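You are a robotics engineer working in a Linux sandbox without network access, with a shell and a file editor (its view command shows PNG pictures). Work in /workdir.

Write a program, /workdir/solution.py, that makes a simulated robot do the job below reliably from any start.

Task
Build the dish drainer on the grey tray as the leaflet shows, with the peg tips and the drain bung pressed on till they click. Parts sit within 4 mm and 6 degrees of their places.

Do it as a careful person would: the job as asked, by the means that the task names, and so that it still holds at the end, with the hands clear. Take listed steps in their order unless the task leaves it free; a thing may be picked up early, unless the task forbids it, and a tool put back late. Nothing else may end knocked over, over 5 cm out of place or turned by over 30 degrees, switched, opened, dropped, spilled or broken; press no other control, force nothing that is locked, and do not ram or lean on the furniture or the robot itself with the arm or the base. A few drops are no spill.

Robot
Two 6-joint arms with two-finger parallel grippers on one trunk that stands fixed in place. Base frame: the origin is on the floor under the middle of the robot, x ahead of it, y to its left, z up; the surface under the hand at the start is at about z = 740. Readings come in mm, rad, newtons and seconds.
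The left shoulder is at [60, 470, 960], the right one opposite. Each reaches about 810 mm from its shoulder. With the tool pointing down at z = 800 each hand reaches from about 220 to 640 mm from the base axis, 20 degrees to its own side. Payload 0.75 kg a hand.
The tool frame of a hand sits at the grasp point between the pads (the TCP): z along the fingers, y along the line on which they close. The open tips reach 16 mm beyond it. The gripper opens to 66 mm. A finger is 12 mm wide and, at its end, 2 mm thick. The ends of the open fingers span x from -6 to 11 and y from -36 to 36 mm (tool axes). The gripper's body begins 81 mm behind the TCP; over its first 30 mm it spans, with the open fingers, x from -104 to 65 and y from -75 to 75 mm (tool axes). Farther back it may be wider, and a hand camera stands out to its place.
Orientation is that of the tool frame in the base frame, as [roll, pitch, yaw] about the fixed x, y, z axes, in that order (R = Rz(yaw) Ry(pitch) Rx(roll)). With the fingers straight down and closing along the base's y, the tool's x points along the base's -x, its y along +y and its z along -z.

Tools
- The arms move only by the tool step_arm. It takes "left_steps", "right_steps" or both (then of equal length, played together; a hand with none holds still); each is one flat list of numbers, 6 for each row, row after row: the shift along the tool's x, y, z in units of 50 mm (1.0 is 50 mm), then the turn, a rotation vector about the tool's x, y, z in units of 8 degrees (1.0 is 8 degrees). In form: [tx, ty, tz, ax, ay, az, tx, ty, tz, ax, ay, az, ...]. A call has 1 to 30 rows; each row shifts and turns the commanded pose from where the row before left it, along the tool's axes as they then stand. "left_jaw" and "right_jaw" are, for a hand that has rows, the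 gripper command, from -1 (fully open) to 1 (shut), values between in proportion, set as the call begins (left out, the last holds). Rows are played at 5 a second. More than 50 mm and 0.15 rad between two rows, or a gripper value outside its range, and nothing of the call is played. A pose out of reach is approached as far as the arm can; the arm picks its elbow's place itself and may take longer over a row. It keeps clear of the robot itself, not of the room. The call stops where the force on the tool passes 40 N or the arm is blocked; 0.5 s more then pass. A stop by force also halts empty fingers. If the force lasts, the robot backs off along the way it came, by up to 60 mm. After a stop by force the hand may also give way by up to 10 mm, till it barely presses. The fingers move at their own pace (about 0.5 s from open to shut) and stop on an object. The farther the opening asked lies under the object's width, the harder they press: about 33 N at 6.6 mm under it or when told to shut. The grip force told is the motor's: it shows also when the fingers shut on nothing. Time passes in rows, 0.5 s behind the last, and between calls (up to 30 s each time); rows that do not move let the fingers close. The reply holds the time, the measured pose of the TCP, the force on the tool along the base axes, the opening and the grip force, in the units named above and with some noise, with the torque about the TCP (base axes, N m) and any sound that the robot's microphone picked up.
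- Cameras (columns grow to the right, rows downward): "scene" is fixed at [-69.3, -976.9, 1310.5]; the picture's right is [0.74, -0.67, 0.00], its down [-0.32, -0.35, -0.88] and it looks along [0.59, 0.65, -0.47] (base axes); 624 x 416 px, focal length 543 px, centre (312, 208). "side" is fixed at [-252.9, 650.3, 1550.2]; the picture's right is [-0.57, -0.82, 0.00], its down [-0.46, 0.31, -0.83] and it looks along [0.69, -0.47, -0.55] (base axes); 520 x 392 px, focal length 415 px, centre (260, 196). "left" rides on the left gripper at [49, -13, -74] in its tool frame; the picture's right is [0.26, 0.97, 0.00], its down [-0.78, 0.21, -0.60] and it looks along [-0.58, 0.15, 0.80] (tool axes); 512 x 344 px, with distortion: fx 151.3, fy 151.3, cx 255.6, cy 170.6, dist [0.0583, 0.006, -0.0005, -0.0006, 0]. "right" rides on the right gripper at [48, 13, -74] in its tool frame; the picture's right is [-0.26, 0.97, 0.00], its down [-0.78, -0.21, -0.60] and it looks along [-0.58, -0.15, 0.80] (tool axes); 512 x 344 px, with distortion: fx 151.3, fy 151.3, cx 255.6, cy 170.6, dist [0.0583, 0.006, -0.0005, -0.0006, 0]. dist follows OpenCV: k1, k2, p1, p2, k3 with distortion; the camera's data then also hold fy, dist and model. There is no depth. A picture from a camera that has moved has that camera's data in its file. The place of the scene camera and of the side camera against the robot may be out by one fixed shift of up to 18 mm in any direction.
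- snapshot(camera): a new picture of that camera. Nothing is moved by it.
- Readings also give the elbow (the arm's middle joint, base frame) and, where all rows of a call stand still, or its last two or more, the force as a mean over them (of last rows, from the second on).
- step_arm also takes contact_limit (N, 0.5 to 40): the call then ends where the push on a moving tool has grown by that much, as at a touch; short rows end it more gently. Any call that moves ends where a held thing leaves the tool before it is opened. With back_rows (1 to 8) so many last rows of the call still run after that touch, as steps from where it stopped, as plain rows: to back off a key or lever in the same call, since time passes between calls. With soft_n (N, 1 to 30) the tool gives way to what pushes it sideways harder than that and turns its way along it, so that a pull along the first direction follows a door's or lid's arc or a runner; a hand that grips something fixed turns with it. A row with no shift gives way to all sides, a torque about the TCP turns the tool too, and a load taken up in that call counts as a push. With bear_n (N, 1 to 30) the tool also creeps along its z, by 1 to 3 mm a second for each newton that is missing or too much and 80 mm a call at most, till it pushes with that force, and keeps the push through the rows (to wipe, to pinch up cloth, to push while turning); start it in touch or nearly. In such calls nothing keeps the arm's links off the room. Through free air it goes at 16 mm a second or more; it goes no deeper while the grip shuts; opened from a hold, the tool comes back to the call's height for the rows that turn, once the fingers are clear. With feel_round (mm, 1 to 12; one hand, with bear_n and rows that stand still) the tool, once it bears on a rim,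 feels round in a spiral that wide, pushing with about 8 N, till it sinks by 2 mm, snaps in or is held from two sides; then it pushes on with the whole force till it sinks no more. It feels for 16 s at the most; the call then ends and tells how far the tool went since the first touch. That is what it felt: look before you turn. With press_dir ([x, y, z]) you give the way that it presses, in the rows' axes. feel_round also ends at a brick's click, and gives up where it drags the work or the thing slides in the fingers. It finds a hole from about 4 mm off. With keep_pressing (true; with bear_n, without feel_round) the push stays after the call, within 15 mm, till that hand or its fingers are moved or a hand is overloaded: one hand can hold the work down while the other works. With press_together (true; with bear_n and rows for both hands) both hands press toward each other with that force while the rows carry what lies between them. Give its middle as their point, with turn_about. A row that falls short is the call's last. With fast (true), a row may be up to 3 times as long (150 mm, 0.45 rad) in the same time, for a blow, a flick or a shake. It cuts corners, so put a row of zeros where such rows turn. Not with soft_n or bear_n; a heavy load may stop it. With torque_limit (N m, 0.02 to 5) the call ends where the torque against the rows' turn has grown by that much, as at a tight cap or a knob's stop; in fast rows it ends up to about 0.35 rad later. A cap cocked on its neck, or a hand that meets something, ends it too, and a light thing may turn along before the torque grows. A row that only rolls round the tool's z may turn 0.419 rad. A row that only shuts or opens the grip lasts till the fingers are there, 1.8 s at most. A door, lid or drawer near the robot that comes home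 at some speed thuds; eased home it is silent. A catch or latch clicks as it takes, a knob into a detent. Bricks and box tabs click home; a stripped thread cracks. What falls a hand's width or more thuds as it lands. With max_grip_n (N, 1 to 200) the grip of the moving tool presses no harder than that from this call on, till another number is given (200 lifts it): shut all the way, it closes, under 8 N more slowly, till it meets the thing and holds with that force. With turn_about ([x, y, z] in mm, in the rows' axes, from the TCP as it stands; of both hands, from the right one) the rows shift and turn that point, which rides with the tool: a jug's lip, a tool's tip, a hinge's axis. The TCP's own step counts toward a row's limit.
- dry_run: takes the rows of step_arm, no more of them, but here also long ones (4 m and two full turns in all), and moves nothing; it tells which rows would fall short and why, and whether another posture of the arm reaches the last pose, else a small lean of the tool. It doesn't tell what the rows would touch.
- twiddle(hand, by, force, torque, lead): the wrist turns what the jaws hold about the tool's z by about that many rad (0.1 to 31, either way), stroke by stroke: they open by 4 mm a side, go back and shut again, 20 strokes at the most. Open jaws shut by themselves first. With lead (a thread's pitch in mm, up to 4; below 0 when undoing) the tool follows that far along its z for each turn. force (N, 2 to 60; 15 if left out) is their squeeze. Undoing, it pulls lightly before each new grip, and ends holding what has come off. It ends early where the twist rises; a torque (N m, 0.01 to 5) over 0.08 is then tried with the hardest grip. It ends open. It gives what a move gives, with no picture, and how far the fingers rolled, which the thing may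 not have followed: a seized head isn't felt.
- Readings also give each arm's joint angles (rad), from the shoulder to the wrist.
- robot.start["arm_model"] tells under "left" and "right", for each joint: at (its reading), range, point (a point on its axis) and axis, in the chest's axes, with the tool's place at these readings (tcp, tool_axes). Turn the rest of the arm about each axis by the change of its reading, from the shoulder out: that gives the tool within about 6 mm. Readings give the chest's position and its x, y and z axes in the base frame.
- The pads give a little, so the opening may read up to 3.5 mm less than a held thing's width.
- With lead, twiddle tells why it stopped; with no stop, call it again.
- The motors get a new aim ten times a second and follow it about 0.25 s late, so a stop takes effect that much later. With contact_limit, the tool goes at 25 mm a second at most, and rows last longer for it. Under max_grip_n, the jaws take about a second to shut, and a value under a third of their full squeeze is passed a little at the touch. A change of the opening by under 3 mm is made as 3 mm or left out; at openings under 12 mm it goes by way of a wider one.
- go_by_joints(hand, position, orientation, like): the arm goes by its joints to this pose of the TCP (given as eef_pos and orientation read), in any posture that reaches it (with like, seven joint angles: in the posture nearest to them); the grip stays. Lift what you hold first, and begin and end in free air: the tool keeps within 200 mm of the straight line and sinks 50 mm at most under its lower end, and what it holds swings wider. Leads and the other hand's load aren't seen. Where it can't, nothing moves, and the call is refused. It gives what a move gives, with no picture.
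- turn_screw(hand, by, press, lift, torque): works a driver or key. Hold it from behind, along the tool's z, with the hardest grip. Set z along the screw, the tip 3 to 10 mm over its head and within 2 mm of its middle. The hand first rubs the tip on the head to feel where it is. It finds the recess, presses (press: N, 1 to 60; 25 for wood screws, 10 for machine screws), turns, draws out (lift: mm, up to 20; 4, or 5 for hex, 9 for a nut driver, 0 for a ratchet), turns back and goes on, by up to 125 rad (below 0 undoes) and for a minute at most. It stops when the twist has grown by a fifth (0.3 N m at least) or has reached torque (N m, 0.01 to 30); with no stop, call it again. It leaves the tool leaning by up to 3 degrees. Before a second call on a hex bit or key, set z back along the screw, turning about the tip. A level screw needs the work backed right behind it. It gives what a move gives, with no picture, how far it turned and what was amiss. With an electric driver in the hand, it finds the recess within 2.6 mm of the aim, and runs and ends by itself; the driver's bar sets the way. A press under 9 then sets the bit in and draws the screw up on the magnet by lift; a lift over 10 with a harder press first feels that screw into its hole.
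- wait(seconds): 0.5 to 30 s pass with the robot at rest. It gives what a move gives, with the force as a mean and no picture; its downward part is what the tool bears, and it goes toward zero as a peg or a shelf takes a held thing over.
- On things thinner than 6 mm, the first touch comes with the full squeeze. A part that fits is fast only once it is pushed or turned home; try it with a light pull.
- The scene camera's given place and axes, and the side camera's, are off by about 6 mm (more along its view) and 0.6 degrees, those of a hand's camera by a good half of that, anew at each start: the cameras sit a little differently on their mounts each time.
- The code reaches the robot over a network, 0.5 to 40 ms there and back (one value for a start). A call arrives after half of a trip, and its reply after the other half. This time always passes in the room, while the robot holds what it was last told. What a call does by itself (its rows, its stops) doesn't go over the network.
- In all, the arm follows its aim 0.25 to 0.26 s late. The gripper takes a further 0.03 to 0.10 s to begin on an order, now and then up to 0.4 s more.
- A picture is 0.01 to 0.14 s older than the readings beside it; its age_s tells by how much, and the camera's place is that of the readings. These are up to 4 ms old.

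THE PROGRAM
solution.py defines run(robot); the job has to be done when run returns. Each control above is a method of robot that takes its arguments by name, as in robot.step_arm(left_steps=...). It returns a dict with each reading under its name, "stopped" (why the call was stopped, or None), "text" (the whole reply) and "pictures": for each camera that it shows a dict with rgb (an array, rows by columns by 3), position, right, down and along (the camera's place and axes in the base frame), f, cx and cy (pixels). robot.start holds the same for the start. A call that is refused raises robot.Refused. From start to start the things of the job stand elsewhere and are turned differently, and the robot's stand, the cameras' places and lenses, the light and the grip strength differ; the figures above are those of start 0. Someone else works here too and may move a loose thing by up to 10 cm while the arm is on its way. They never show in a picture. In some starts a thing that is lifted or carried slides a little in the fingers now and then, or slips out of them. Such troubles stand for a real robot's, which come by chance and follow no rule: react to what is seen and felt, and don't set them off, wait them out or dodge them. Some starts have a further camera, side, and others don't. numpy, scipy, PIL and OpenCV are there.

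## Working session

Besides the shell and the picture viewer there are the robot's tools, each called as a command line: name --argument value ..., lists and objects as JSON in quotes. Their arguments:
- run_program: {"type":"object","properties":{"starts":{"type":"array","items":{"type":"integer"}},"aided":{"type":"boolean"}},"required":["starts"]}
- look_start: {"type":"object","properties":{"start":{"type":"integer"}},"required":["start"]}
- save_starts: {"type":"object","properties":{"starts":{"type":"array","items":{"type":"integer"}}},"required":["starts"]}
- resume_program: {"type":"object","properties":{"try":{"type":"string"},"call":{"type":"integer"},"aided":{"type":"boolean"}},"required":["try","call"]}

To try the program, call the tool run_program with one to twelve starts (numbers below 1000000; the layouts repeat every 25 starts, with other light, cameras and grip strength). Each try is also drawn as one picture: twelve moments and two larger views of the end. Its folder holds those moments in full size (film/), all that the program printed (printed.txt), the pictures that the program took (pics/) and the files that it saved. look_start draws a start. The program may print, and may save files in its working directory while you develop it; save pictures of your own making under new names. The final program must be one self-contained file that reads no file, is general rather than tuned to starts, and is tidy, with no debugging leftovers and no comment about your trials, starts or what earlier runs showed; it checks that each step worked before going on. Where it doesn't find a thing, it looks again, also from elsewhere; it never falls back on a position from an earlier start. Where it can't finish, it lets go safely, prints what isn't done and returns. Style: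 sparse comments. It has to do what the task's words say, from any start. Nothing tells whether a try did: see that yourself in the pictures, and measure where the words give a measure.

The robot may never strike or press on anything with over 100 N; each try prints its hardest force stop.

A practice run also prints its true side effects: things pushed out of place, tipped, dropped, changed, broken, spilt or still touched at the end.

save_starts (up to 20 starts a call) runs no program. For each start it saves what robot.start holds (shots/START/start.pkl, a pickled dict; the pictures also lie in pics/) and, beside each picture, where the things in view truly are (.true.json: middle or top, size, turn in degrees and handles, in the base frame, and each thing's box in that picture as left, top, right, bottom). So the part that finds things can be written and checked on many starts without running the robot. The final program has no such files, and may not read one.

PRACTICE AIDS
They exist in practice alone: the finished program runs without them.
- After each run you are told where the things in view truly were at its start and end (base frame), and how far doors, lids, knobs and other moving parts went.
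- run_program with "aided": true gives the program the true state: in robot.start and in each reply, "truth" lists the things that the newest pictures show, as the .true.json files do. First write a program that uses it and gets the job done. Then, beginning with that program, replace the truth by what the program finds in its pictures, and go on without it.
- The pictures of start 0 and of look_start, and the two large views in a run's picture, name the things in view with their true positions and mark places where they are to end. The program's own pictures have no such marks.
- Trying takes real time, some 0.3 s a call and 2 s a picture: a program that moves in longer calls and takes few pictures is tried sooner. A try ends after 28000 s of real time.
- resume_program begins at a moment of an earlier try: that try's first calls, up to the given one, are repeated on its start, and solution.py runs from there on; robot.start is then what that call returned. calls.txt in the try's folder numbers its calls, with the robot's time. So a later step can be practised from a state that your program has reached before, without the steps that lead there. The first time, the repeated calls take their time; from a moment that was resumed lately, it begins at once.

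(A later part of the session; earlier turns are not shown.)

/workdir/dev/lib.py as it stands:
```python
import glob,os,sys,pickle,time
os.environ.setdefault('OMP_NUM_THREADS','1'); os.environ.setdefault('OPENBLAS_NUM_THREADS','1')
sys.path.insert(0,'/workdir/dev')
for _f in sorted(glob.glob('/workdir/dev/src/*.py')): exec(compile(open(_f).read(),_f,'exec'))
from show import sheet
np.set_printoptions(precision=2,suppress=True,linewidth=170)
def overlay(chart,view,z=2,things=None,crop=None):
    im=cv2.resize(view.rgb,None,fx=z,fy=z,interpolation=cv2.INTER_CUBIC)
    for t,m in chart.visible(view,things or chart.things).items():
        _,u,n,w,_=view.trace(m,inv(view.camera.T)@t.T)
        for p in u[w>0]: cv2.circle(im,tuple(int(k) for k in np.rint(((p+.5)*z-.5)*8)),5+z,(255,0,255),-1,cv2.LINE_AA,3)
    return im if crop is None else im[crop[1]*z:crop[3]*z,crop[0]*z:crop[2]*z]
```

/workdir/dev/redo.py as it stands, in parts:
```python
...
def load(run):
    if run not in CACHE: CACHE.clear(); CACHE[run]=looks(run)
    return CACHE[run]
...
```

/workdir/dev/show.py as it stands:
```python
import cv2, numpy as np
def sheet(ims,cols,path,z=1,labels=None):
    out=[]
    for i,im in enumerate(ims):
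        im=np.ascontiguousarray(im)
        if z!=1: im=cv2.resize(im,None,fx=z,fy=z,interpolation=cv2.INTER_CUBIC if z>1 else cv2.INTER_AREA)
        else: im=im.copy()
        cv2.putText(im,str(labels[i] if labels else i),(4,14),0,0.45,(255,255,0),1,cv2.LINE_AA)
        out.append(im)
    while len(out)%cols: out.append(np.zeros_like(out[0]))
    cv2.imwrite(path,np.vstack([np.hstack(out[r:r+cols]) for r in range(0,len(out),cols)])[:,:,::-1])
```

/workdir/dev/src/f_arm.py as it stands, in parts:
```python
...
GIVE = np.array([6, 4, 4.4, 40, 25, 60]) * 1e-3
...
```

```bash
cd /workdir; cat dev/src/j_moves.py
```

```text
SWEEPS = {'right': [((-176, -280, 240), 0, 0, 0), ((-86, -250, 210), 15, 15, 0), ((-86, -110, 230), 70, 25, 60),
                    ((-245, -200, 190), 30, 0, 0), ((-255, -400, 190), 0, 0, 0), ((-136, -380, 160), -80, 10, -60),
                    ((-250, -600, 190), -20, 0, 0), ((-46, -560, 190), 20, 15, 0), ((20, -700, 190), 0, 20, -10),
                    ((-190, -680, 160), 0, 15, -90)],
          'left': [((-176, 80, 250), 0, 0, 0), ((-96, 80, 230), -30, 25, -30), ((-226, 0, 210), -70, 10, -70),
                   ((-255, -60, 200), -10, 0, 0), ((-156, 170, 210), 50, 20, -20), ((-250, 130, 180), 0, 0, 0)]}
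SLIDE = [3, 0.3, 3, 0.02, 0.12, 0.02]
CREEP = [0.1, 0.05, 0.1, 0.003, 0.015, 0.003]
NUDGE = [3, 3, 0.3, 0.002, 0.002, 0.025]


class Setback(Exception):
    """A step did not work and is to be tried afresh."""


class Mover(Planner):
    """Single moves, looks and searches."""

    def checked(self, arm, reply):
        """Notices a lost load and a stopped move."""
        thing = arm.held
        if thing and arm.width < 0.4 * arm.grip.width:
            self.let_go(arm)
            thing.lost = True
            raise Setback(f'the {thing.kind} slipped out')
        if reply['stopped']:
            raise Setback('a move was stopped')

    def travel(self, arm, T, opening=None):
        for care in (1, 0.4, 0.1):
            path = self.route(arm, arm.links.solve(T), max(arm.width, opening or 0), care)
            if path:
                return self.checked(arm, arm.follow(path, opening))
        raise Setback('no clear way')

    def glide(self, arm, T, step=12):
        self.checked(arm, arm.follow(arm.line(arm.T, T, step)))

    def jaws(self, arm, opening, force=200):
        return arm.play(arm.aim[None], opening, max_grip_n=force)

    def park(self, arm):
        home = hand_pose((300, arm.links.shoulder[1], 1060))
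        if norm(arm.T[:3, 3] - home[:3, 3]) > 60:
            self.travel(arm, home, None if arm.held else OPEN)

    def make_room(self, arm, point):
        """Parks the other arm if it is near the point."""
        other = self.other(arm)
        if np.sign(other.links.shoulder[1]) * (other.T[1, 3] - point[1]) < 330:
            self.park(other)

    def take_up(self, arm, thing, grip):
        """Enters in the map that the shut fingers hold the thing."""
        local = inv(arm.T) @ thing.T
        turns = inv(TURNS[thing.kind] @ grip.T)
        ideal = turns[np.argmin(norm(rotvec(local @ inv(turns))))]
        pinch = EZ * grip.depth
        slide = pinch - carry(ideal @ inv(local), pinch)
        thing.attach(arm, pose(slide * [1, 0, 1]) @ ideal, [1.5, 0.8, 1.5, 0.03, 0.04, 0.03], pinch)
        arm.held, arm.grip, arm.misses = thing, grip, 0
        self.handled.add(thing.kind)

    def let_go(self, arm):
        """Enters in the map that the held thing is loose again."""
        thing, arm.held = arm.held, None
        local = inv(self.mat.T) @ thing.T
        thing.attach(self.mat, local, [1.5, 1.5, 1.5, 0.02, 0.02, 0.02], local[:3, 3])

    def refit(self, view, thing, sigma):
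        """Fits a thing that may have shifted, with all on it: where it was, or farther off if that matches clearly better."""
        things, before = self.family([thing]), self.save()
        self.fit(view, things)
        plain, fitted, results = quality(things), self.save(), [(t.match, t.shown) for t in things]
        if plain > 0.9 and thing.parent not in self.arms:
            return
        self.restore(before)
        thing.loosen(sigma)
        if not self.register(view, things, 1.15, max(plain + 0.07, 0.66), 1 + (plain < 0.8)):
            self.restore(fitted if plain > 0.55 else before)
            for t, result in zip(things, results):
                t.match, t.shown = result

    def amiss(self, thing, least, showing=0):
        """If enough of a thing and all on it should have shown in the last picture, and did not match."""
        things = self.family([thing])
        return sum(t.shown for t in things) >= showing and quality(things) < least

    def look(self, arm, *unsure):
        """Corrects the map by a new picture. Loose things that no longer match are sought nearby, or else noted as lost."""
        view = arm.snapshot()
        self.tray.loosen([0.15, 0.15, 0, 0, 0, 0.0007])
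        for thing in self.things:
            thing.match = thing.shown = 0
        known = [self.mat] + self.known(self.family(unsure))
        before = self.save()
        self.fit(view, known)
        odd = [t for t in known if t.parent is self.mat and self.amiss(t, 0.58, 14 + t.shape.size / 8)
               and norm(middle(t) - view.camera.T[:3, 3]) < 250 + t.shape.size / 2]
        if odd:
            self.restore(before)
            self.fit(view, [t for t in known if t not in self.family(odd)])
        for thing in odd + list(unsure):
            self.refit(view, thing, SLIDE if thing.parent in self.arms else NUDGE)
        for thing in odd:
            thing.lost = self.amiss(thing, 0.5)
        return view

    def tour(self, arm, poses, look):
        """Goes to those poses that it can, and returns what look gives at each."""
        views = []
        for T in poses:
            T = arm.links.tool(arm.nearest(T))
            try:
                self.make_room(arm, T[:3, 3])
                if strain(arm, T) < NEVER and self.scene(arm).gap(loaded(arm, OPEN), T) > 15:
                    self.travel(arm, T, None if arm.held else OPEN)
                    views.append(look())
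            except Setback:
                self.back_off(arm)
        return views

    def sweep(self, arm, scatter, look):
        """Pictures of the arm's side of the mat."""
        jitter = scatter * self.random.normal(size=(len(SWEEPS[arm.hand]), 3))
        return self.tour(arm, [hand_pose(carry(self.mat.T, np.add(place, (20 * x, 40 * y, 0))), yaw + 40 * turn, lean, toward)
                               for (place, yaw, lean, toward), (x, y, turn) in zip(SWEEPS[arm.hand], jitter)], look)

    def views_of(self, point, distance, count, *unsure):
        """Frozen views of a point from different sides, taken by the arm that is best placed."""
        arm = min(self.arms, key=lambda arm: norm(point - arm.links.shoulder) + 120 * bool(arm.held))
        bearing = np.arctan2(*(point - arm.links.shoulder)[1::-1]) / DEG
        poses, scene, body = [], self.scene(), loaded(arm, OPEN)
        for turn in self.random.uniform(-15, 15) + np.array([0, -55, 55, -25, 25, -90, 90]):
            for lean, far in itertools.product((8, 25, 42), (0, 50, 100)):
                T = hand_pose(point, bearing + turn, lean, bearing + turn / 2) @ pose((-28, 0, -distance - far))
                if len(poses) < count and strain(arm, T) < 8 and scene.gap(body, T) > 20 and T[2, 3] > 800:
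                    poses.append(T)
                    break
        return self.tour(arm, poses, lambda: self.freeze(self.look(arm, *unsure)))

    def confirm(self, thing, views):
        """Takes close pictures of where a lost thing seems to be, and tells if it is there."""
        point, thing.lost = middle(thing), True
        close = self.views_of(point, 45 + 0.45 * thing.shape.size, 2)
        views += close
        reach = 25 + 0.7 * thing.shape.size
        mosaic = Mosaic(close, point - reach, point + reach, cell_for(thing))
        thing.lost = not close or self.find(thing, mosaic, 1.05 if thing.kind in SNAPPING else 0.85) < 0.66
        return not thing.lost

    def search_in(self, thing, views, low, high, mosaic=None):
        """Seeks a lost thing in the views; what is small or not plain is checked from close by."""
        for _ in range(3):
            fitness = self.find(thing, mosaic or Mosaic(views, low, high, cell_for(thing)))
            thing.lost, mosaic = fitness < 0.85 or thing.kind in SNAPPING, None
            if not thing.lost or fitness < 0.3 or self.confirm(thing, views):
                break
        return not thing.lost

    def locate(self, thing):
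        """Finds a lost thing: near where it was, or else anywhere."""
        point, reach = np.r_[middle(thing)[:2], MAT_Z], 130 + 0.6 * thing.shape.size
        views = self.views_of(point, 130 + 0.2 * thing.shape.size, 3)
        if views and self.search_in(thing, views, point - reach, point + reach):
            return True
        for arm in self.arms:
            views += self.sweep(arm, 1, lambda: self.freeze(self.look(arm)))
        return self.search_in(thing, views, self.mat.T[:2, 3] + SEARCH_LOW, self.mat.T[:2, 3] + SEARCH_HIGH)

    def back_off(self, arm):
        """Gets a hand out of touch after a mishap."""
        arm.anchor()
        if self.scene(arm).gap(loaded(arm, arm.width), arm.T) < 12:
            goal = raised(arm.T, 35) if arm.held else arm.T @ BACK
            arm.follow(arm.line(arm.T, arm.links.tool(arm.nearest(goal)), 10))
            arm.anchor()

    def survey(self):
        """Learns the errors of both arms and finds all parts."""
        self.find_bench()
        pictures = {}
        for arm in self.arms:
            arm.anchor()
        for arm in self.arms:
            pictures[arm] = self.sweep(arm, 0, arm.snapshot)
            self.find_mount(arm, pictures[arm])
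            self.calibrate(arm, pictures[arm], [self.mat, self.holder])

        def views(things):
            return [view for arm in self.arms for view in self.calibrate(arm, pictures[arm], things)]

        low, high = self.mat.T[:2, 3] + SEARCH_LOW, self.mat.T[:2, 3] + SEARCH_HIGH
        frozen = views([self.mat, self.holder])
        self.tray = self.unseen('tray')
        if self.search_in(self.tray, frozen, low, high) or self.locate(self.tray):
            self.tray.loosen([2, 2, 0, 0, 0, 0.01])
            frozen = views(self.family([self.mat]))
        mosaic = Mosaic(list(frozen), low, high)
        for kind, count in LOOSE.items():
            for _ in range(count):
                self.search_in(self.unseen(kind), frozen, low, high, mosaic)

    def unseen(self, kind):
        thing = Thing(self, kind, self.mat, pose((-120, -350, 0)), np.ones(6))
        thing.lost = True
        return thing


def cell_for(thing):
    return 4 if thing.kind in ('tray', 'holder') else 2.5
```

```bash
cd /workdir; cat dev/src/k_job.py; cat dev/exp/e3.py dev/exp/log.py
```

```text
FLOOR = 5.0
SQUEEZE = {'tip': 6, 'bung': 7, 'cup': 9}
FEELERS = np.array([(0, 0), (0, 0)] + [(np.cos(k * FULL / 6), np.sin(k * FULL / 6)) for k in (0, 3, 1, 4, 5, 2)])
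DEPTHS = np.array([2.5, 5.5, 9, 14, 20, 28, 38, 48, 58])
TRIES = 10


def nearest_turn(thing, T):
    """The turn about its own axis that leaves a thing as it is and brings pose T nearest to its pose."""
    yaw = np.arctan2(*(inv(T) @ thing.T)[1::-1, 0])
    return pose(turn=EZ * (yaw if len(TURNS[thing.kind]) > 2 else np.pi * np.round(yaw / np.pi)))


class Fitting:
    """Lowers what an arm holds into a seat, which it enters by the given travel."""

    def __init__(self, world, arm, seat, travel):
        self.world, self.arm, self.thing, self.seat, self.travel, self.clicks = world, arm, arm.held, seat, travel, world.clicks
        self.turn = inv(seat()) @ world.offers(arm, self.thing, seat(), travel + 12, [present_grip(arm)])[1][0] @ self.thing.local

    def tool(self, height, aside=(0, 0), lean=(0, 0, 0)):
        """The tool's pose that has the thing's foot so far over its seat."""
        T = pose((*aside, height)) @ self.seat() @ self.turn
        T = spin(lean, T[:3, 3]) @ T @ inv(self.thing.local)
        if strain(self.arm, T) >= NEVER and self.miss()[2] > self.travel:
            raise Setback(f'the {self.thing.kind} is held badly')
        return T

    def miss(self):
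        return self.thing.T[:3, 3] - self.seat()[:3, 3]

    def watch(self):
        self.thing.loosen(CREEP)
        self.world.watch(self.arm, *[self.world.tray] * (self.travel > 0), self.thing)

    def hover(self, aside, lean=(0, 0, 0)):
        """Comes to rest just over the seat's mouth."""
        self.arm.settle(self.tool(self.travel + 5, aside, lean), EZ * 6)
        self.watch()
        for _ in range(4):
            self.arm.settle(self.tool(self.travel + 2.5 + 6 * norm(lean), aside, lean), EZ * 6)
            if norm(self.miss()[:2] - aside) < (0.45 if self.travel else 3):
                break
        self.world.trace('near', aside, self.miss(), quality([self.thing]))

    def sink(self, depths, aside, lean=(0, 0, 0), slack=2.2):
        """Goes down by steps till the thing stays behind."""
        for height in self.travel - depths:
            if height < self.miss()[2] - 0.5:
                self.world.checked(self.arm, self.arm.advance(self.tool(height, aside, lean)))
                self.world.trace('down', height, self.miss(), self.arm.force, self.arm.width)
                if self.miss()[2] > height + slack:
                    break

    def hook(self, number):
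        """Dips the edge of a leaning foot into the hole, draws it against the hole's wall and rights it there."""
        arm, travel, scene, hand = self.arm, self.travel, self.world.scene(self.arm), hand_solid(self.arm.grip.opening)
        ways = about(2, np.arange(8) * FULL / 8)[:, :3, 0]
        tools = [spin(np.cross(EZ, way) * 10 * DEG, self.seat()[:3, 3] + EZ * travel) @ self.tool(travel) for way in ways]
        costs = np.array([strain(arm, T) + crowding(scene.gap(hand, T) - 4) for T in tools])
        way = ways[np.argmin(costs + min(number, 2) * self.world.random.random(8))]
        lean, short = np.cross(EZ, way) * 10 * DEG, -2.3 * way[:2]
        self.world.glide(arm, self.tool(travel + 11, short, lean))
        self.hover(short, lean)
        self.sink(np.array([0.5, 2, 3.5]), short, lean, 1.2)
        touch, mouth, shares = self.miss()[2], self.thing.T[:3, 3], np.r_[np.linspace(0, 1, 8), 1]
        for poses, drags in (([self.tool(touch - 1.5 * s, short * (1 - s), lean) for s in shares], shares),
                             ([self.tool(touch - 1.5 - 4 * s, (0, 0), lean * (1 - s)) for s in shares], 1 - shares ** 2)):
            self.world.checked(arm, arm.bear_along(poses, 1.5 * (np.outer(drags[1:], way) - EZ), mouth))
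        arm.turning = np.sign(arm.links.solve(self.tool(travel - 8)) - arm.links.solve(self.tool(travel - 4)))

    def lower(self):
        """Tries gently, and a little aside each time, till the thing is in."""
        world, travel = self.world, self.travel
        world.come_over(self.arm, self.tool(travel + 12))
        world.travel(self.arm, self.tool(travel + 12))
        self.watch()
        bearing = np.arctan2(*(self.arm.camera.T - self.thing.T)[1::-1, 3]) + 0.5 * self.arm.misses
        asides = (1.6 + 1.1 * (self.arm.misses % 2)) * FEELERS[:None if travel else 2] @ about(2, bearing)[:2, :2].T
        self.arm.misses += 1
        for number, aside in enumerate(asides):
            if self.thing.kind == 'peg':
                self.hook(number)
                aside = (0, 0)
            else:
                self.hover(aside)
            self.sink(np.r_[DEPTHS[DEPTHS < travel - 2], travel + 0.5], aside)
            if self.miss()[2] < max(2.5, travel - 2.5 if self.thing.kind in SNAPPING else min(6, 0.3 * travel)):
                return
            if self.miss()[2] < travel - 4:
                world.glide(self.arm, self.tool(travel + 6), 5)
            world.tray.loosen([0.5, 0.5, 0, 0, 0, 0.003])
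        raise Setback(f'the {self.thing.kind} did not go in')

    def press(self):
        """Presses straight down, harder and harder, with a new grip if need be; tells if the thing clicked."""
        world, arm = self.world, self.arm
        for most in (22, 26, 34):
            world.jaws(arm, 0)
            T, point = self.tool(0), self.thing.T[:3, 3]
            for force in range(6, most + 1, 4):
                if world.clicks == self.clicks and arm.T[2, 3] > T[2, 3] - 5:
                    reply = arm.advance(raised(T, arm.T[2, 3] - T[2, 3] - 1), arm.push_for(-EZ * force, point))
                    world.trace('push', force, arm.T[:3, 3] - T[:3, 3], arm.force, arm.width, reply['text'])
            arm.anchor()
            if world.clicks > self.clicks:
                return True
            world.jaws(arm, arm.grip.opening)
            arm.settle(raised(T, 1.5), EZ * 4)
        return False


class Builder(Mover):
    """The steps of the leaflet."""

    def trace(self, *words):
        pass

    def list_steps(self):
        """Each step has a kind of part, its seat on the tray, how far it goes in, and the steps that it rests on."""
        def steps(kind, seats, travel, on=()):
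            seats = sorted(seats, key=lambda T: -norm(carry(self.tray.T, T[:3, 3]) - self.right.links.shoulder))
            return [SimpleNamespace(kind=kind, seat=T, travel=travel, on=list(on), part=None, tries=0) for T in seats]

        rails = steps('hoop rail', [pose((D.hx, y, FLOOR)) for y in (D.hy0, D.hy1)], 17)
        peg_rail = steps('peg rail', [pose((0, D.py, FLOOR))], 17)
        hoops = steps('hoop', [pose((D.hx + x, -28, FLOOR), EZ * np.pi / 2) for x in range(-85, 86, 34)], 22, rails)
        pegs = steps('peg', [pose((x, D.py, FLOOR)) for x in (-85, 0, 85)], 24, peg_rail)
        tips = [steps('tip', [raised(peg.seat, 106.5)], 11.5, [peg])[0] for peg in pegs]
        bung = steps('bung', [pose((D.boss_x, D.boss_y, FLOOR))], 8.3)
        cup = steps('cup', [pose((D.ring_x, D.ring_y, FLOOR))], 13)
        return rails + peg_rail + hoops + pegs + tips + bung + cup + steps('strainer', [raised(cup[0].seat, 4)], 68, cup)

    def seat(self, step):
        """Where a step's part has to go, by where the parts under it really sit."""
        T = self.tray.T @ step.seat
        moves = [under.part.T @ inv(self.tray.T @ under.seat @ nearest_turn(under.part, self.tray.T @ under.seat)) for under in step.on]
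        if step.kind == 'hoop':
            feet = [carry(move, carry(self.tray.T, np.array([step.seat[0, 3], under.seat[1, 3], 25])))
                    for move, under in zip(moves, step.on)]
            across = unit((feet[0] - feet[1]) * [1, 1, 0])
            return from_axes(np.r_[np.mean(feet, 0)[:2], T[2, 3]], across * np.sign(across @ T[:3, 0]),
                             np.cross(EZ, across) * np.sign(across @ T[:3, 0]), EZ)
        mouth = T[:3, 3] + EZ * step.travel
        return pose(carry(moves[0], mouth) - mouth) @ T if moves else T

    def sits(self, step, part):
        """If the part is in its place."""
        T = self.tray.T @ step.seat
        T = T @ nearest_turn(part, T)
        shift = middle(part) - carry(T, part.shape.middle)
        axes = [2] if len(TURNS[part.kind]) > 2 else [0, 2]
        return not part.lost and norm(shift) < 4 and all(part.T[:3, i] @ T[:3, i] > np.cos(6 * DEG) for i in axes)

    def pin(self, step, part):
        """Enters in the map that the part is in the step's seat, with the play that it has there."""
        T, parent = self.seat(step), step.on[0].part if len(step.on) == 1 else self.tray
        local = inv(parent.T) @ T @ nearest_turn(part, T)
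        tilt = 0.002 if 'rail' in part.kind else 0.012
        part.attach(parent, local, [0.3, 0.3, 0.8 if part.kind in SNAPPING else 0.2, tilt, tilt, 0.003], local[:3, 3])

    def watch(self, arm, *unsure):
        """Looks, and gives up the attempt if something is not where the map has it."""
        self.look(arm, *unsure)
        for thing in unsure:
            thing.lost = thing.parent not in self.arms and self.amiss(thing, 0.55)
        for thing in self.things:
            if thing.lost and thing not in self.missing:
                raise Setback(f'the {thing.kind} is not where it was')

    def come_over(self, arm, T, opening=None):
        """Stops well above a pose, to see that the way down is free."""
        self.make_room(arm, T[:3, 3])
        if norm(arm.T[:3, 3] - T[:3, 3]) > 70:
            above = arm.links.tool(arm.nearest(raised(T, 55)))
            if strain(arm, above) < NEVER and self.scene(arm).gap(loaded(arm, opening or arm.width), above) > 8:
                self.travel(arm, above, opening)
                self.watch(arm, *filter(None, [arm.held]))

    def close_on(self, arm, thing, grip, relative):
        """Brings the open hand from close by to its pose relative to the thing, and shuts it."""
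        for _ in range(2):
            self.watch(arm, thing)
            shift, _ = offset(arm.T, thing.T @ relative @ BACK)
            if norm(shift) < 4:
                break
            self.glide(arm, thing.T @ relative @ BACK)
        self.glide(arm, thing.T @ relative @ pose(-EZ * 12))
        self.look(arm, thing)
        arm.settle(thing.T @ relative, -arm.T[:3, 2] * 10)
        if norm(offset(arm.T, thing.T @ relative)[0]) > 1.5:
            arm.settle(thing.T @ relative, -arm.T[:3, 2] * 6)
        self.jaws(arm, 0, SQUEEZE.get(thing.kind, 200))
        if not 0.4 * grip.width < arm.width < grip.width + 4:
            self.jaws(arm, grip.opening)
            thing.lost, thing.level = thing.parent not in self.arms, 1
            raise Setback(f'the grip missed the {thing.kind}')

    def fetch(self, thing, plan):
        arm, relative = plan.arm, inv(thing.T) @ plan.tool
        self.come_over(arm, thing.T @ relative @ BACK, plan.grip.opening)
        self.travel(arm, thing.T @ relative @ BACK, plan.grip.opening)
        thing.loosen([1, 1, 0.5, 0.005, 0.005, 0.01])
        self.close_on(arm, thing, plan.grip, relative)
        T, under = arm.T, self.family([self.tray]) if self.over_tray(middle(thing)) else []
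        self.take_up(arm, thing, plan.grip)
        self.glide(arm, raised(T, 32), 8)
        self.look(arm, thing)
        if any(t.lost for t in under):
            self.glide(arm, T, 5)
            self.release(arm)
            raise Setback(f'the {thing.kind} is caught')

    def hand_over(self, thing, plan):
        giver, taker, passing = plan.arm, plan.passing.taker, plan.passing
        relative = nearest_turn(thing, giver.T @ inv(plan.grip.T)).T @ plan.grip.T @ inv(passing.giving) @ passing.taking
        self.make_room(giver, passing.giving[:3, 3])
        self.travel(giver, passing.giving)
        thing.loosen(CREEP)
        self.look(giver, thing)
        self.travel(taker, thing.T @ relative @ BACK, passing.grip.opening)
        giver.anchor()
        self.close_on(taker, thing, passing.grip, relative)
        self.jaws(giver, plan.grip.opening)
        giver.held = None
        self.take_up(taker, thing, passing.grip)
        self.glide(giver, giver.T @ BACK)
        self.look(taker, thing)
        self.park(giver)

    def release(self, arm):
        self.jaws(arm, arm.grip.opening)
        self.let_go(arm)

    def lay_down(self, arm, T):
        thing = arm.held
        Fitting(self, arm, lambda: T, 0).lower()
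        self.release(arm)
        self.glide(arm, arm.T @ BACK)
        self.watch(arm, thing)

    def unload(self, arm):
        """Lays what the hand holds on a free spot of the mat, turned as it is."""
        thing, body = arm.held, loaded(arm, arm.grip.opening)
        spots, room = self.spots(thing)
        self.back_off(arm)
        for spot in spots[np.argsort(norm(spots - middle(thing)) - 10 * room.clip(max=30))[:40]]:
            T = pose(spot - middle(thing)) @ arm.T
            T = raised(T, spot[2] + 3 - (carry(T, body.probes[:, :3])[:, 2] - body.probes[:, 3]).min())
            if max(strain(arm, T), strain(arm, raised(T, 40))) < NEVER and self.scene(arm).gap(body, T) > 2:
                self.make_room(arm, spot)
                self.travel(arm, raised(T, 40))
                self.glide(arm, T, 6)
                self.release(arm)
                thing.lost = True
                return self.glide(arm, raised(arm.T, 40))
        raise Setback(f'no room to lay the {thing.kind} down')

    def fit_in(self, arm, thing, step):
        fitting = Fitting(self, arm, lambda: self.seat(step), step.travel)
        fitting.lower()
        if thing.kind not in SNAPPING:
            before = quality([thing])
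            thing.loosen(CREEP)
            self.look(arm, self.tray, thing)
            self.trace('seated', step.kind, thing.T[:3, 3] - self.seat(step)[:3, 3], before, quality([thing]), self.sits(step, thing))
            if self.amiss(thing, 0.55 * before) or not self.sits(step, thing):
                self.glide(arm, raised(arm.T, step.travel + 12), 5)
                raise Setback(f'the {thing.kind} gave way in the fingers')
        elif fitting.press():
            self.clicked.add(thing)
        self.release(arm)
        self.pin(step, thing)
        self.tray.loosen([0.5, 0.5, 0, 0, 0, 0.003])
        self.glide(arm, arm.T @ BACK)
        self.look(arm, self.tray)
        self.trace('released', step.kind, thing.T[:3, 3] - self.seat(step)[:3, 3], quality([thing]), thing.shown, thing in self.clicked)
        if thing not in self.clicked and (self.amiss(thing, 0.55) or not self.sits(step, thing)):
            self.recheck(step, thing)

    def recheck(self, step, part):
        """Looks from two more sides if a part is in its seat; if not, it is lost."""
        part.lost = True
        views = self.views_of(middle(part), 45 + 0.45 * part.shape.size, 2, self.tray)
        self.pin(step, part)
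        results = []
        for view in views:
            self.fit(view, [part])
            results.append(copy.copy(part))
        part.lost = quality(results) < 0.5
        self.trace('rechecked', step.kind, part.T[:3, 3] - self.seat(step)[:3, 3], quality(results), len(views))

    def free(self, kind):
        return [t for t in self.parts(kind) if not t.lost and all(t is not step.part for step in self.steps)]

    def attempt(self, step):
        """Gets a part to the step's seat, by as many stages as it takes."""
        for arm in self.arms:
            if arm.held and arm.held.kind != step.kind:
                self.unload(arm)
        for _ in range(6):
            free = [arm.held for arm in self.arms if arm.held] or sorted(self.free(step.kind), key=lambda t: (
                not self.sits(step, t), t.parent is self.holder, self.failures.get(t, 0), t.T[1, 3]))
            thing, plan = next(((t, plan) for t in free for plan in [self.plan(t, self.seat(step), step.travel + 12)] if plan), (None, None))
            if plan is None:
                self.missing -= set(self.parts(step.kind))
                for t in free:
                    if t.parent in self.arms:
                        self.unload(t.parent)
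                    t.lost = True
                raise Setback(f'no {step.kind} can be brought there')
            self.failures[thing] = self.failures.get(thing, 0) + 1
            self.trace('plan', step.kind, plan)
            if plan.arm.held is not thing:
                self.fetch(thing, plan)
            if hasattr(plan, 'passing'):
                self.hand_over(thing, plan)
            elif hasattr(plan, 'stop'):
                self.lay_down(plan.arm, plan.stop)
            else:
                return self.fit_in(plan.arm, thing, step)

    def recover(self):
        """Finds what was lost, the biggest things first. Less is asked of one that shows poorly in this light."""
        for thing in sorted((t for t in self.things if t.lost and t not in self.missing), key=lambda t: -t.shape.size):
            before = middle(thing)
            if not self.locate(thing):
                self.missing.add(thing)
            if thing.lost or norm(middle(thing) - before) < 3:
                thing.level = max(0.85 * thing.level, 0.6)

    def review(self):
        """Notes which steps are done, and returns those that are not."""
        for step in self.steps:
            if step.part and (step.part.lost or step.part.parent in [self.mat, *self.arms]):
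                step.part = None
            for part in self.free(step.kind) if not step.part and all(under.part for under in step.on) else ():
                if part.parent not in self.arms and self.sits(step, part) and (part in self.clicked or step.kind not in SNAPPING):
                    step.part = part
                    if part.parent is self.mat:
                        self.pin(step, part)
        return [step for step in self.steps if not step.part]

    def inspect(self):
        """Looks the drainer over once more; a part that does not show in its place is sought."""
        results = {step.part: [] for step in self.steps}

        def look():
            self.look(self.right, self.tray)
            for part in results:
                results[part].append(copy.copy(part))

        point = middle(self.tray) + EZ * 60
        bearing = np.arctan2(*(point - self.right.links.shoulder)[1::-1]) / DEG
        self.tour(self.right, [hand_pose(point, bearing + turn, 22, bearing + turn) @ pose((-28, 0, -150)) for turn in (-40, 0, 40)], look)
        self.trace('inspected', [round(quality(shots), 2) for shots in results.values()])
        for step in self.steps:
            if quality(results[step.part]) < 0.45 and sum(shot.shown for shot in results[step.part]) > 25:
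                self.recheck(step, step.part)

    def build(self):
        """Does the steps in their order, each till it is done or has failed too often."""
        self.missing, self.clicked, self.failures, self.steps = set(), set(), {}, []
        self.survey()
        self.recover()
        self.steps, inspected, shaken = self.list_steps(), False, False
        self.trace('surveyed')
        for _ in range(TRIES * len(self.steps)):
            try:
                for arm in self.arms if shaken else ():
                    self.back_off(arm)
                shaken = False
                self.recover()
                pending = self.review()
                if pending and pending[0].tries < TRIES:
                    self.whim, inspected = min(pending[0].tries, 3), False
                    pending[0].tries += 1
                    if self.tray.lost:
                        self.missing.discard(self.tray)
                    else:
                        self.attempt(pending[0])
                elif pending or inspected:
                    break
                else:
                    self.inspect()
                    inspected = True
            except (Setback, self.robot.Refused) as setback:
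                self.trace('setback', str(setback))
                shaken = True

    def finish(self):
        """Frees the hands and takes them away."""
        for arm in self.arms:
            for action in (self.back_off, self.unload, self.unload, self.park, self.back_off, self.park):
                if arm.held or action != self.unload:
                    with contextlib.suppress(Setback, self.robot.Refused):
                        action(arm)


def run(robot):
    builder = Builder(robot)
    builder.build()
    builder.finish()
    pending = builder.review()
    print('Not done: ' + ', '.join(step.kind for step in pending) if pending else 'The drainer is built.')
class Stop(Exception): pass
def run(robot):
    tap=Tap(robot); w=Builder(tap); t0=time.time(); S=[]
    def trace(*a):
        tap.note(*map(plain,a))
        if a[0]=='setback': S.append(a[1])
        if a[0] in('setback','plan') and (len(S)>=7 or tap.n>1150 or time.time()-t0>2900): raise Stop
    w.trace=trace
    try: w.build(); w.finish()
    except Stop: print('stopped early')
    except Exception as e:
        import traceback; tap.note('error',traceback.format_exc()); print('ERR',repr(e))
    tap.note('end',state(w)); tap.dump(); print('done',sum(s.part is not None for s in w.steps),'setbacks',len(S),'calls',tap.n,'cpu',round(time.process_time()),'wall',round(time.time()-t0))
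import pickle, time
cv2.setNumThreads(1)
class Tap:
    """Wraps the robot and records all."""
    def __init__(s,robot): s.r=robot; s.start=robot.start; s.log=[]; s.n=s.pics=0; s.Refused=robot.Refused
    def __getattr__(s,name):
        def f(**k):
            s.n+=1
            try: r=getattr(s.r,name)(**k)
            except s.Refused as e: s.log.append(('refused',s.n,name,k,str(e))); raise
            c=dict(r); c.pop('truth',None)
            if c.get('pictures'):
                c['pictures']={n:{**p,'rgb':s.pics} for n,p in c['pictures'].items()}; s.pics+=1
            s.log.append(('call',s.n,name,k,c)); return r
        return f
    def note(s,*a): s.log.append(('note',s.n)+a)
    def dump(s): pickle.dump((s.start,s.log),open('log.pkl','wb'))
def state(w):
    return dict(things=[(t.kind,t.T,t.match,t.shown) for t in w.things],lost=[t.lost for t in w.things],cpu=time.process_time(),arms={a.hand:dict(T=a.T,q=a.q,bias=a.bias,camera=a.camera.T,aim=a.aim,width=a.width,held=None if a.held is None else w.things.index(a.held)) for a in w.arms})
def plain(x):
    if isinstance(x,Arm): return x.hand
    if isinstance(x,SimpleNamespace): return {k:plain(v) for k,v in vars(x).items()}
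    return x
_look=Mover.look
def look(s,arm,*u):
    v=_look(s,arm,*u); s.robot.note('look',arm.hand,state(s),[s.things.index(t) for t in u]); return v
Mover.look=look
_find=World.find
def find(s,t,m,*a):
    q=_find(s,t,m,*a); s.robot.note('find',t.kind,s.things.index(t),q,t.T,len(m.views)); return q
World.find=find
Builder.trace=lambda s,*a: s.robot.note(*map(plain,a))
```

```bash
cd /workdir; cat dev/ed.py; cat dev/t87.py; cat dev/h15.py; cat dev/fake.py; cat dev/n.sh
```

```text
def sub(f,a,b):
    import glob
    p=f if '/' in f else glob.glob('/workdir/dev/src/'+f+'*.py')[0]; s=open(p).read(); assert s.count(a)==1,(f,s.count(a),a); open(p,'w').write(s.replace(a,b))
import sys; sys.path.insert(0,'/workdir/dev')
from redo import *
w=world_at('runs/013_start87',528)
p=[l[4] for l in w.log if l[0]=='note' and l[2]=='plan' and l[1]==528][0]
R,L=w.right,w.left; R.grip=SimpleNamespace(**p['grip'])
print('R',R.T[:3,3],R.q,'L',L.T[:3,3],L.q,L.width)
print([ (l[1],l[2],l[4].get('stopped') if l[0]=='call' else '') for l in w.log if l[0]!='note' and 520<l[1]<535])
print('gap L',w.scene(L).gap(loaded(L,66),L.T),'gap R',w.scene(R).gap(loaded(R,R.width),R.T))
w.steps=w.list_steps(); st=[s for s in w.steps if s.kind=='hoop'][-1]; seat=w.tray.T@st.seat
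f=Fitting(w,R,lambda:seat,22); T=f.tool(34)
print('goal',T[:3,3],R.links.solve(T),w.scene(R).gap(loaded(R,R.width),T))
ab=R.links.tool(R.nearest(raised(T,55)))
for G in (ab,T):
  for care in (1,.4,.1): print(care, w.route(R,R.links.solve(G),R.width,care) is not None)
print(R.links.low,R.links.high)
body,scene=loaded(R,R.width),w.scene(R)
for nm,T0,q in (('start',R.T,R.q),('goal',T,R.links.solve(T))):
  for up, back in ((50, 0), (40, 50), (100, 0), (90, 70), (160, 30), (140, 120), (230, 100)):
    via = R.nearest(raised(T0, up) @ pose(-EZ * back)); print(nm,up,back,via,strain(R,R.links.tool(via)),min(scene.gap(body,t) for t in R.links.tool(np.array(R.swing(q,via,15)))))
print([round(scene.gap(body,t)) for t in R.links.tool(np.array(R.swing(R.q,R.links.solve(T),15)))])
# pushes: joint lag against predicted torque
import sys; sys.path.insert(0,'/workdir/dev')
from lib import *
R=[]
for run in sys.argv[1:]:
    s,log=pickle.load(open(run+'/log.pkl','rb')); LK={h:Links(s,h) for h in('left','right')}
    for l in log:
        if l[0]=='call' and l[2]=='go_by_joints': prev,cur=globals().get('cur'),l
        if l[0]=='note' and l[2]=='look': st=l[4]
        if l[0]=='note' and l[2]=='push':
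            h=cur[3]['hand']; L=LK[h]; A=st['arms'][h]; q=L.angles(cur[4],h); aim=np.array(cur[3]['like'])[JOINTS]*L.signs
            k,T=st['things'][A['held']][:2]; T=L.tool(q+A['bias'])@inv(A['T'])@T
            tau=L.twists(q+A['bias']).T@np.r_[-EZ,np.cross(T[:3,3],-EZ)]*1e-3
            rad=unit((T[:3,3]-L.shoulder)*[1,1,0])
            R.append((run[-2:],l[1],k,l[3],(aim-q+SAG*L.weight_torques(q))*1e3,tau,l[4]@rad,l[4]@np.cross(EZ,rad),l[4][2],l[5][2],'snap' in l[7],L.jacobian(q)[:3].T@rad,L.jacobian(q)[2]))
for r in R[:40]: print(*r[:4],'lag',r[4].round(0),'tau',r[5].round(2),f'rad {r[6]:.1f} tan {r[7]:.1f} z {r[8]:.1f} F {r[9]}',r[10])
for k in SNAPPING:
  for F in (6,10,14,18):
    X=np.array([r[6:10] for r in R if r[2]==k and r[3]==F])
    if len(X): print(k,F,len(X),X.mean(0),X.std(0))
pickle.dump(R,open('dev/push.pkl','wb'))
"""Logic test: perfect arms, no vision. python dev/fake.py starts..."""
import sys; sys.path.insert(0,'/workdir/dev')
from lib import *
import json
SAG*=0; FRICTION*=0; LOAD_FRICTION*=0; GIVE*=0.1
NAME={'drainer tray':'tray','cutlery cup':'cup','lift out strainer':'strainer','peg tip':'tip'}
class Refused(Exception): pass
class Fake:
    Refused=Refused
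    def __init__(s,st):
        s.start=pickle.load(open(f'/workdir/shots/{st}/start.pkl','rb')); s.L={h:Links(s.start,h) for h in('left','right')}
        s.q={h:s.L[h].angles(s.start,h) for h in s.L}; s.w={h:66. for h in s.L}; s.expect={}; s.n=0; s.rows=0
    def snapshot(s,camera): return s.start
    def reply(s):
        r=dict(stopped=None,text=''); s.n+=1
        for h in s.L:
            T=s.L[h].tool(s.q[h]); r[h+'_eef_pos']=T[:3,3]; r[h+'_orientation']=Rotation.from_matrix(T[:3,:3]).as_euler('xyz')
            r[h+'_joint angles']=np.insert(s.q[h]*s.L[h].signs,2,0); r[h+'_width']=s.w[h]; r[h+'_ft_force']=[0,0,0]
        return r
    def go_by_joints(s,hand,position,orientation,like):
        s.q[hand]=np.array(like)[JOINTS]*s.L[hand].signs; return s.reply()
    def step_arm(s,**k):
        for h in s.L:
            if h+'_steps' in k:
                T=s.L[h].tool(s.q[h]); rows=np.reshape(k[h+'_steps'],(-1,6)); s.rows+=len(rows)
                assert len(rows)<=30 and norm(rows[:,:3]).max()<=1 and norm(rows[:,3:]).max()*8*DEG<=.15
                for r in rows: T=T@pose(r[:3]*50,r[3:]*8*DEG)
                s.q[h]=s.L[h].solve(T)
                if h+'_jaw' in k: o=(1-k[h+'_jaw'])*33; s.w[h]=o if o>1 else s.expect[h]
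        return s.reply()
def truth(st):
    T={}
    for f in glob.glob(f'/workdir/shots/{st}/pics/*.true.json'):
        d=json.load(open(f)); d=d if isinstance(d,list) else d.get('things',d)
        for t in d: T[(t['name'],tuple(np.round(t['centre'])))]=t
    return list(T.values())
FOUND=pickle.load(open('/workdir/dev/found.pkl','rb')) if os.path.exists('/workdir/dev/found.pkl') else {}
class B(Builder):
    def survey(w):
        T=truth(w.st); H=[t for t in T if t['name']=='plate hoop']
        w.mat=Thing(w,'mat',None,pose((*np.mean([t['centre'] for t in H],0)[:2],750),EZ*(H[0]['yaw']+90)*DEG),[1]*6); w.holder=Thing(w,'holder',w.mat,pose(),[1]*6)
        for kind,slots in (('hoop',HOOP_SLOTS),('peg',PEG_SLOTS)):
            for S in slots: Thing(w,kind,w.holder,S,[1]*6)
        add=lambda k,X: Thing(w,k,w.mat,inv(w.mat.T)@X,[1]*6)
        if w.st%25 in FOUND:
            for k,X in FOUND[w.st%25]: add(k,X)
        else:
            for t in T:
                k=NAME.get(t['name'],t['name'])
                if k in LOOSE or k=='tray':
                    add(k,w.top_outward(k,pose(t['centre'],EZ*t['yaw']*DEG)@pose(turn=EX*t['tilt']*DEG)@pose(-SHAPES[k].middle)))
            for p in ((-230,100,0),(-200,20,0))[:3-len(w.parts('tip'))]: Thing(w,'tip',w.mat,pose(p),[1]*6)
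            Thing(w,'bung',w.mat,pose((-235,-640,0)),[1]*6)
        w.tray=w.parts('tray')[0]
    def look(w,arm,*u):
        for t in w.things: t.match,t.shown=.8,50
    def freeze(w,v): pass
    def locate(w,t): t.lost=False; return True
    def close_on(w,arm,thing,grip,rel): w.robot.expect[arm.hand]=grip.width; super().close_on(arm,thing,grip,rel)
    def trace(w,*a):
        if a[0]=='push': w.clicks+=1
        if a[0]=='plan':
            p=a[2]; g=p.grip; w.out.append(('' if a[1]!='hoop' or hasattr(p,'passing') else f'<{blindness(p.arm,a[1],g):.1f}|{carry(g.T,EZ*g.depth)[0]:.0f}>')+a[1][0]+('r' if 'rail' in a[1] else '')+':'+f"{p.arm.hand[0].upper()}{'>' if hasattr(p,'passing') else '_' if hasattr(p,'stop') else ''}{p.cost:.0f}")
        if a[0]=='setback':
            w.out.append('['+a[1]+']')
            if sum(o[0]=='[' for o in w.out)>3: raise KeyError
if __name__=='__main__':
    for st in map(int,sys.argv[1:]):
        r=Fake(st); w=B(r); w.st=st; w.out=[]; t0=time.time()
        try: w.build(); w.finish()
        except KeyError: pass
        print(st,*w.out,'pending',len(w.review()),'calls',r.n,'rows',r.rows,f'{time.time()-t0:.0f}s',flush=True)
#!/bin/bash
python /workdir/dev/notes.py "$@" | sed 's/np.float64//g; s/\([0-9]\.[0-9][0-9]\)[0-9]*/\1/g; s/  */ /g' | cut -c1-${W:-130}
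```

```bash
cd /workdir; cat > dev/h16.py <<'E'
import sys; sys.path.insert(0,'/workdir/dev')
from lib import *
np.set_printoptions(precision=1,suppress=True,linewidth=200)
R=pickle.load(open('dev/push.pkl','rb'))
print(len(R))
for r in R[:48]: print(*r[:4],'lag',r[4].round(0),'pred',(GIVE*r[5]*r[3]*1e3).round(0),f'rad {r[6]:.1f} tan {r[7]:.1f} z {r[8]:.1f} F {r[9]}',int(r[10]))
E
python dev/h16.py
```

```text
73
79 622 tip 6 lag [ 1. 38. 15.  3.  8.  2.] pred [ 0. 14.  9.  1.  8.  0.] rad -0.3 tan -0.3 z 3.5 F 11.4 0
79 623 tip 10 lag [ 1. 45. 18.  1.  5.  3.] pred [ 0. 23. 15.  2. 13.  0.] rad -2.7 tan 0.2 z -0.1 F 10.2 0
79 624 tip 14 lag [ 1. 57. 23. -0.  9.  4.] pred [ 0. 33. 21.  3. 18.  0.] rad -3.2 tan 0.6 z -2.7 F 21.9 1
79 670 tip 6 lag [ 1. 35. 11.  2. 10. -2.] pred [ 0. 13.  9. -0.  8.  0.] rad -1.0 tan 1.1 z 3.5 F 11.6 0
79 671 tip 10 lag [ 2. 44. 16.  1.  7. -1.] pred [ 0. 21. 15. -0. 12.  0.] rad -2.6 tan 0.8 z 1.0 F 11.3 0
79 672 tip 14 lag [ 1. 53. 20.  1. 11. -2.] pred [ 0. 30. 20. -0. 17.  0.] rad -3.5 tan 0.9 z -2.0 F 18.6 1
79 750 tip 6 lag [ 1. 32. 12. 22. -7. -2.] pred [ 0. 12.  7. 31. -8. -0.] rad -0.3 tan 2.1 z 4.6 F 9.3 0
79 751 tip 10 lag [  1.  44.  16.  39. -10.  -2.] pred [  0.  19.  11.  51. -14.  -0.] rad -0.2 tan 2.8 z 2.7 F 16.4 0
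79 752 tip 14 lag [  1.  52.  20.  46. -11.  -0.] pred [  0.  27.  16.  70. -19.  -0.] rad -0.8 tan 4.5 z -1.4 F 22.4 1
79 810 bung 6 lag [  1.  29.  -1. -20. -19.  -0.] pred [  0.  10.   5. -23. -16.  -0.] rad 1.4 tan 0.3 z 5.1 F 12.0 0
79 811 bung 10 lag [ -3.  37.   2. -28. -20.  -1.] pred [  0.  17.   8. -37. -26.  -0.] rad 1.5 tan 0.5 z 3.1 F 17.2 0
79 812 bung 14 lag [ -7.  43.   6. -33. -21.  -4.] pred [  0.  23.  11. -51. -36.  -0.] rad 1.5 tan 0.5 z -0.6 F 17.7 1
85 623 tip 6 lag [ 1. 39. 13. -5.  6.  6.] pred [ 0. 14.  9.  0.  7.  0.] rad -1.0 tan 1.4 z 3.2 F 9.6 0
85 624 tip 10 lag [ 0. 46. 21. -1.  4.  3.] pred [ 0. 23. 15.  1. 12.  0.] rad -1.7 tan 1.0 z 1.7 F 15.6 0
85 625 tip 14 lag [ 1. 54. 20. -0.  9.  4.] pred [ 0. 31. 20.  1. 16.  0.] rad -3.9 tan 1.0 z -2.5 F 19.6 1
85 659 tip 6 lag [ 0. 32. 14.  1. -2.  1.] pred [ 0. 13.  8.  1.  0. -0.] rad -1.0 tan 0.2 z 4.0 F 7.9 0
85 660 tip 10 lag [ 1. 44. 19.  0. -2.  3.] pred [ 0. 21. 13.  1.  0. -0.] rad -0.6 tan 0.4 z 2.3 F 11.7 0
85 661 tip 14 lag [ 0. 48. 21.  0.  1.  1.] pred [ 0. 29. 18.  1.  0. -0.] rad -1.3 tan 0.8 z -2.2 F 17.9 1
85 694 tip 6 lag [ 0. 37.  9. -1.  4.  1.] pred [ 0. 12.  7. -0. -0.  0.] rad 0.2 tan 1.4 z 3.2 F 11.6 0
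85 695 tip 10 lag [ 0. 45. 17. -1.  2.  1.] pred [ 0. 20. 12. -1. -0.  0.] rad 0.4 tan 1.6 z 2.4 F 15.3 0
85 696 tip 14 lag [-0. 46. 22. -1. -0.  1.] pred [ 0. 28. 17. -1. -1. -0.] rad -0.3 tan 1.7 z -2.1 F 17.4 1
85 837 bung 6 lag [  1.  36.   8. -10.   1.   2.] pred [ 0. 11.  6. -8. -0. -0.] rad -0.3 tan 0.8 z 5.1 F 10.9 0
85 838 bung 10 lag [  0.  41.  13. -14.   2.   3.] pred [  0.  18.  10. -13.  -0.  -0.] rad -0.3 tan 0.9 z 4.4 F 11.9 0
85 839 bung 14 lag [ -2.  49.  14. -14.   8.   2.] pred [  0.  25.  14. -18.   0.   0.] rad -0.4 tan 1.1 z 3.2 F 17.1 0
85 840 bung 18 lag [ -3.  52.  18. -13.   6.   0.] pred [  0.  32.  18. -22.  -0.  -0.] rad -1.9 tan 0.8 z -0.2 F 18.0 1
92 577 tip 6 lag [ 2. 39. 14.  6. 12.  1.] pred [ 0. 14.  9.  1.  6.  0.] rad 1.4 tan -0.3 z 7.6 F 15.7 0
92 578 tip 10 lag [ 2. 49. 18.  6. 12.  1.] pred [ 0. 23. 15.  2. 10.  0.] rad 0.2 tan -0.4 z 6.3 F 15.5 0
92 579 tip 14 lag [ 2. 57. 22.  2.  7.  2.] pred [ 0. 32. 20.  2. 14.  0.] rad -2.2 tan 0.8 z 3.7 F 17.0 0
92 580 tip 18 lag [ 1. 67. 26.  3.  7.  1.] pred [ 0. 41. 26.  3. 17.  0.] rad -3.6 tan 1.3 z 0.4 F 27.3 0
92 581 tip 22 lag [ 1. 79. 25.  1.  6.  0.] pred [ 0. 50. 32.  3. 20.  0.] rad -6.4 tan 1.8 z -3.7 F 26.1 0
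92 587 tip 6 lag [ 1. 40.  7. -0.  2.  1.] pred [ 0. 14.  9.  1.  6.  0.] rad -2.1 tan 1.1 z -2.0 F 9.5 0
92 588 tip 10 lag [ 0. 50. 15.  1.  3.  0.] pred [ 0. 23. 15.  1. 10.  0.] rad -2.2 tan 1.5 z -3.2 F 14.2 0
92 589 tip 14 lag [ 1. 53. 21. -1.  1.  1.] pred [ 0. 32. 20.  2. 13.  0.] rad -3.6 tan 1.1 z -7.7 F 15.7 1
92 648 tip 6 lag [ 1. 34. 14.  1. -2.  1.] pred [ 0. 13.  8. -0.  0.  0.] rad -0.3 tan 1.5 z 5.0 F 8.8 0
92 649 tip 10 lag [ 1. 45. 19.  0. -4.  3.] pred [ 0. 21. 13. -0.  0.  0.] rad -0.7 tan 1.5 z 3.4 F 13.7 0
92 650 tip 14 lag [ 1. 51. 19.  0.  1.  2.] pred [ 0. 30. 18. -0.  0.  0.] rad -1.4 tan 1.4 z -1.1 F 20.5 1
92 686 tip 6 lag [  1.  35.  10. -28. -18.  -1.] pred [  0.  11.   6. -36. -14.  -0.] rad -1.3 tan 0.4 z 3.2 F 12.8 0
92 687 tip 10 lag [ -0.  43.  15. -40. -16.  -6.] pred [  0.  19.  10. -59. -23.  -0.] rad -0.9 tan -0.9 z -1.5 F 18.8 1
92 722 bung 6 lag [  2.  36.  10. -12.  -5.  -1.] pred [  0.  11.   6. -11.  -3.  -0.] rad 0.2 tan 0.5 z 5.1 F 11.9 0
92 723 bung 10 lag [ -1.  42.  14. -11.  -4.  -2.] pred [  0.  18.  10. -18.  -5.  -0.] rad 0.2 tan 0.6 z 3.6 F 15.4 0
92 724 bung 14 lag [ -3.  44.  17. -17.  -1.  -3.] pred [  0.  25.  14. -25.  -7.  -0.] rad 0.0 tan 1.1 z -0.3 F 16.7 1
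96 606 tip 6 lag [ 3. 39.  9.  9. 11.  2.] pred [ 0. 15. 10. 11. 12. -0.] rad -2.3 tan 0.4 z 4.0 F 8.8 0
96 607 tip 10 lag [ 1. 52. 20. 17.  9. -6.] pred [ 0. 25. 17. 18. 20. -0.] rad -2.7 tan 1.5 z 2.6 F 14.2 0
96 608 tip 14 lag [ 1. 61. 22. 17. 14. -0.] pred [ 0. 35. 23. 24. 27. -0.] rad -4.7 tan 2.2 z -1.5 F 19.0 1
96 689 tip 6 lag [  2.  38.   3. -25.  -3.   6.] pred [  0.  14.   8. -30.  -2.  -0.] rad -3.0 tan 0.2 z 3.6 F 11.4 0
96 690 tip 10 lag [  1.  48.  13. -28.  -7.  -4.] pred [  0.  23.  14. -50.  -3.  -0.] rad -3.6 tan -0.6 z -1.1 F 15.4 1
96 745 tip 6 lag [  1.  35.  12. -21.   1.   3.] pred [  0.  13.   8. -22.   0.  -0.] rad -0.3 tan 0.8 z 2.3 F 11.3 0
96 746 tip 10 lag [  2.  44.  11. -26.   3.   2.] pred [  0.  21.  13. -36.   0.  -0.] rad -2.3 tan -0.7 z -2.4 F 13.6 1
```

```bash
cd /workdir; cat > dev/h17.py <<'E'
import sys; sys.path.insert(0,'/workdir/dev')
from lib import *
np.set_printoptions(precision=2,suppress=True,linewidth=200)
R=pickle.load(open('dev/push.pkl','rb'))
X=[];Y=[];D_=[]
for a,b in zip(R,R[1:]):
    if b[1]==a[1]+1 and b[0]==a[0]:
        X.append(b[5]*4);Y.append(b[4]-a[4]); D_.append((b[6]-a[6],b[7]-a[7],b[8]-a[8]))
X,Y,D_=map(np.array,(X,Y,D_))
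print(len(X))
for j in range(6):
    A=np.c_[X[:,j],np.ones(len(X))]; c=np.linalg.lstsq(A,Y[:,j],rcond=None)[0]
    print(j,'slope,const',c,'through0',X[:,j]@Y[:,j]/(X[:,j]@X[:,j]+1e-9),'xsd',X[:,j].std().round(3),'res',(Y[:,j]-A@c).std().round(1))
for k,nm in enumerate(('rad','tan')):
    A=np.c_[X[:,3],X[:,4],np.ones(len(X))]; c=np.linalg.lstsq(A,D_[:,k],rcond=None)[0]; print(nm,c,(D_[:,k]-A@c).std(),D_[:,k].std())
E
python dev/h17.py
```

```text
47
0 slope,const [ 0.   -0.48] through0 0.0 xsd 0.0 res 1.1
1 slope,const [ 5.48 -3.61] through0 3.761062083931049 xsd 0.227 res 2.5
2 slope,const [ 3.19 -0.01] through0 3.1849762144295144 xsd 0.205 res 3.2
3 slope,const [18.32  0.25] through0 18.129205529118522 xsd 0.222 res 2.5
4 slope,const [1.13 0.3 ] through0 1.361768397550706 xsd 0.193 res 3.3
5 slope,const [829.68  -0.51] through0 821.5732462068572 xsd 0.001 res 2.3
rad [ 0.42 -3.11 -0.81] 0.7224611920575699 0.9233357110725398
tan [ 2.48 -0.39  0.19] 0.42300319947298315 0.6770762152838096
```

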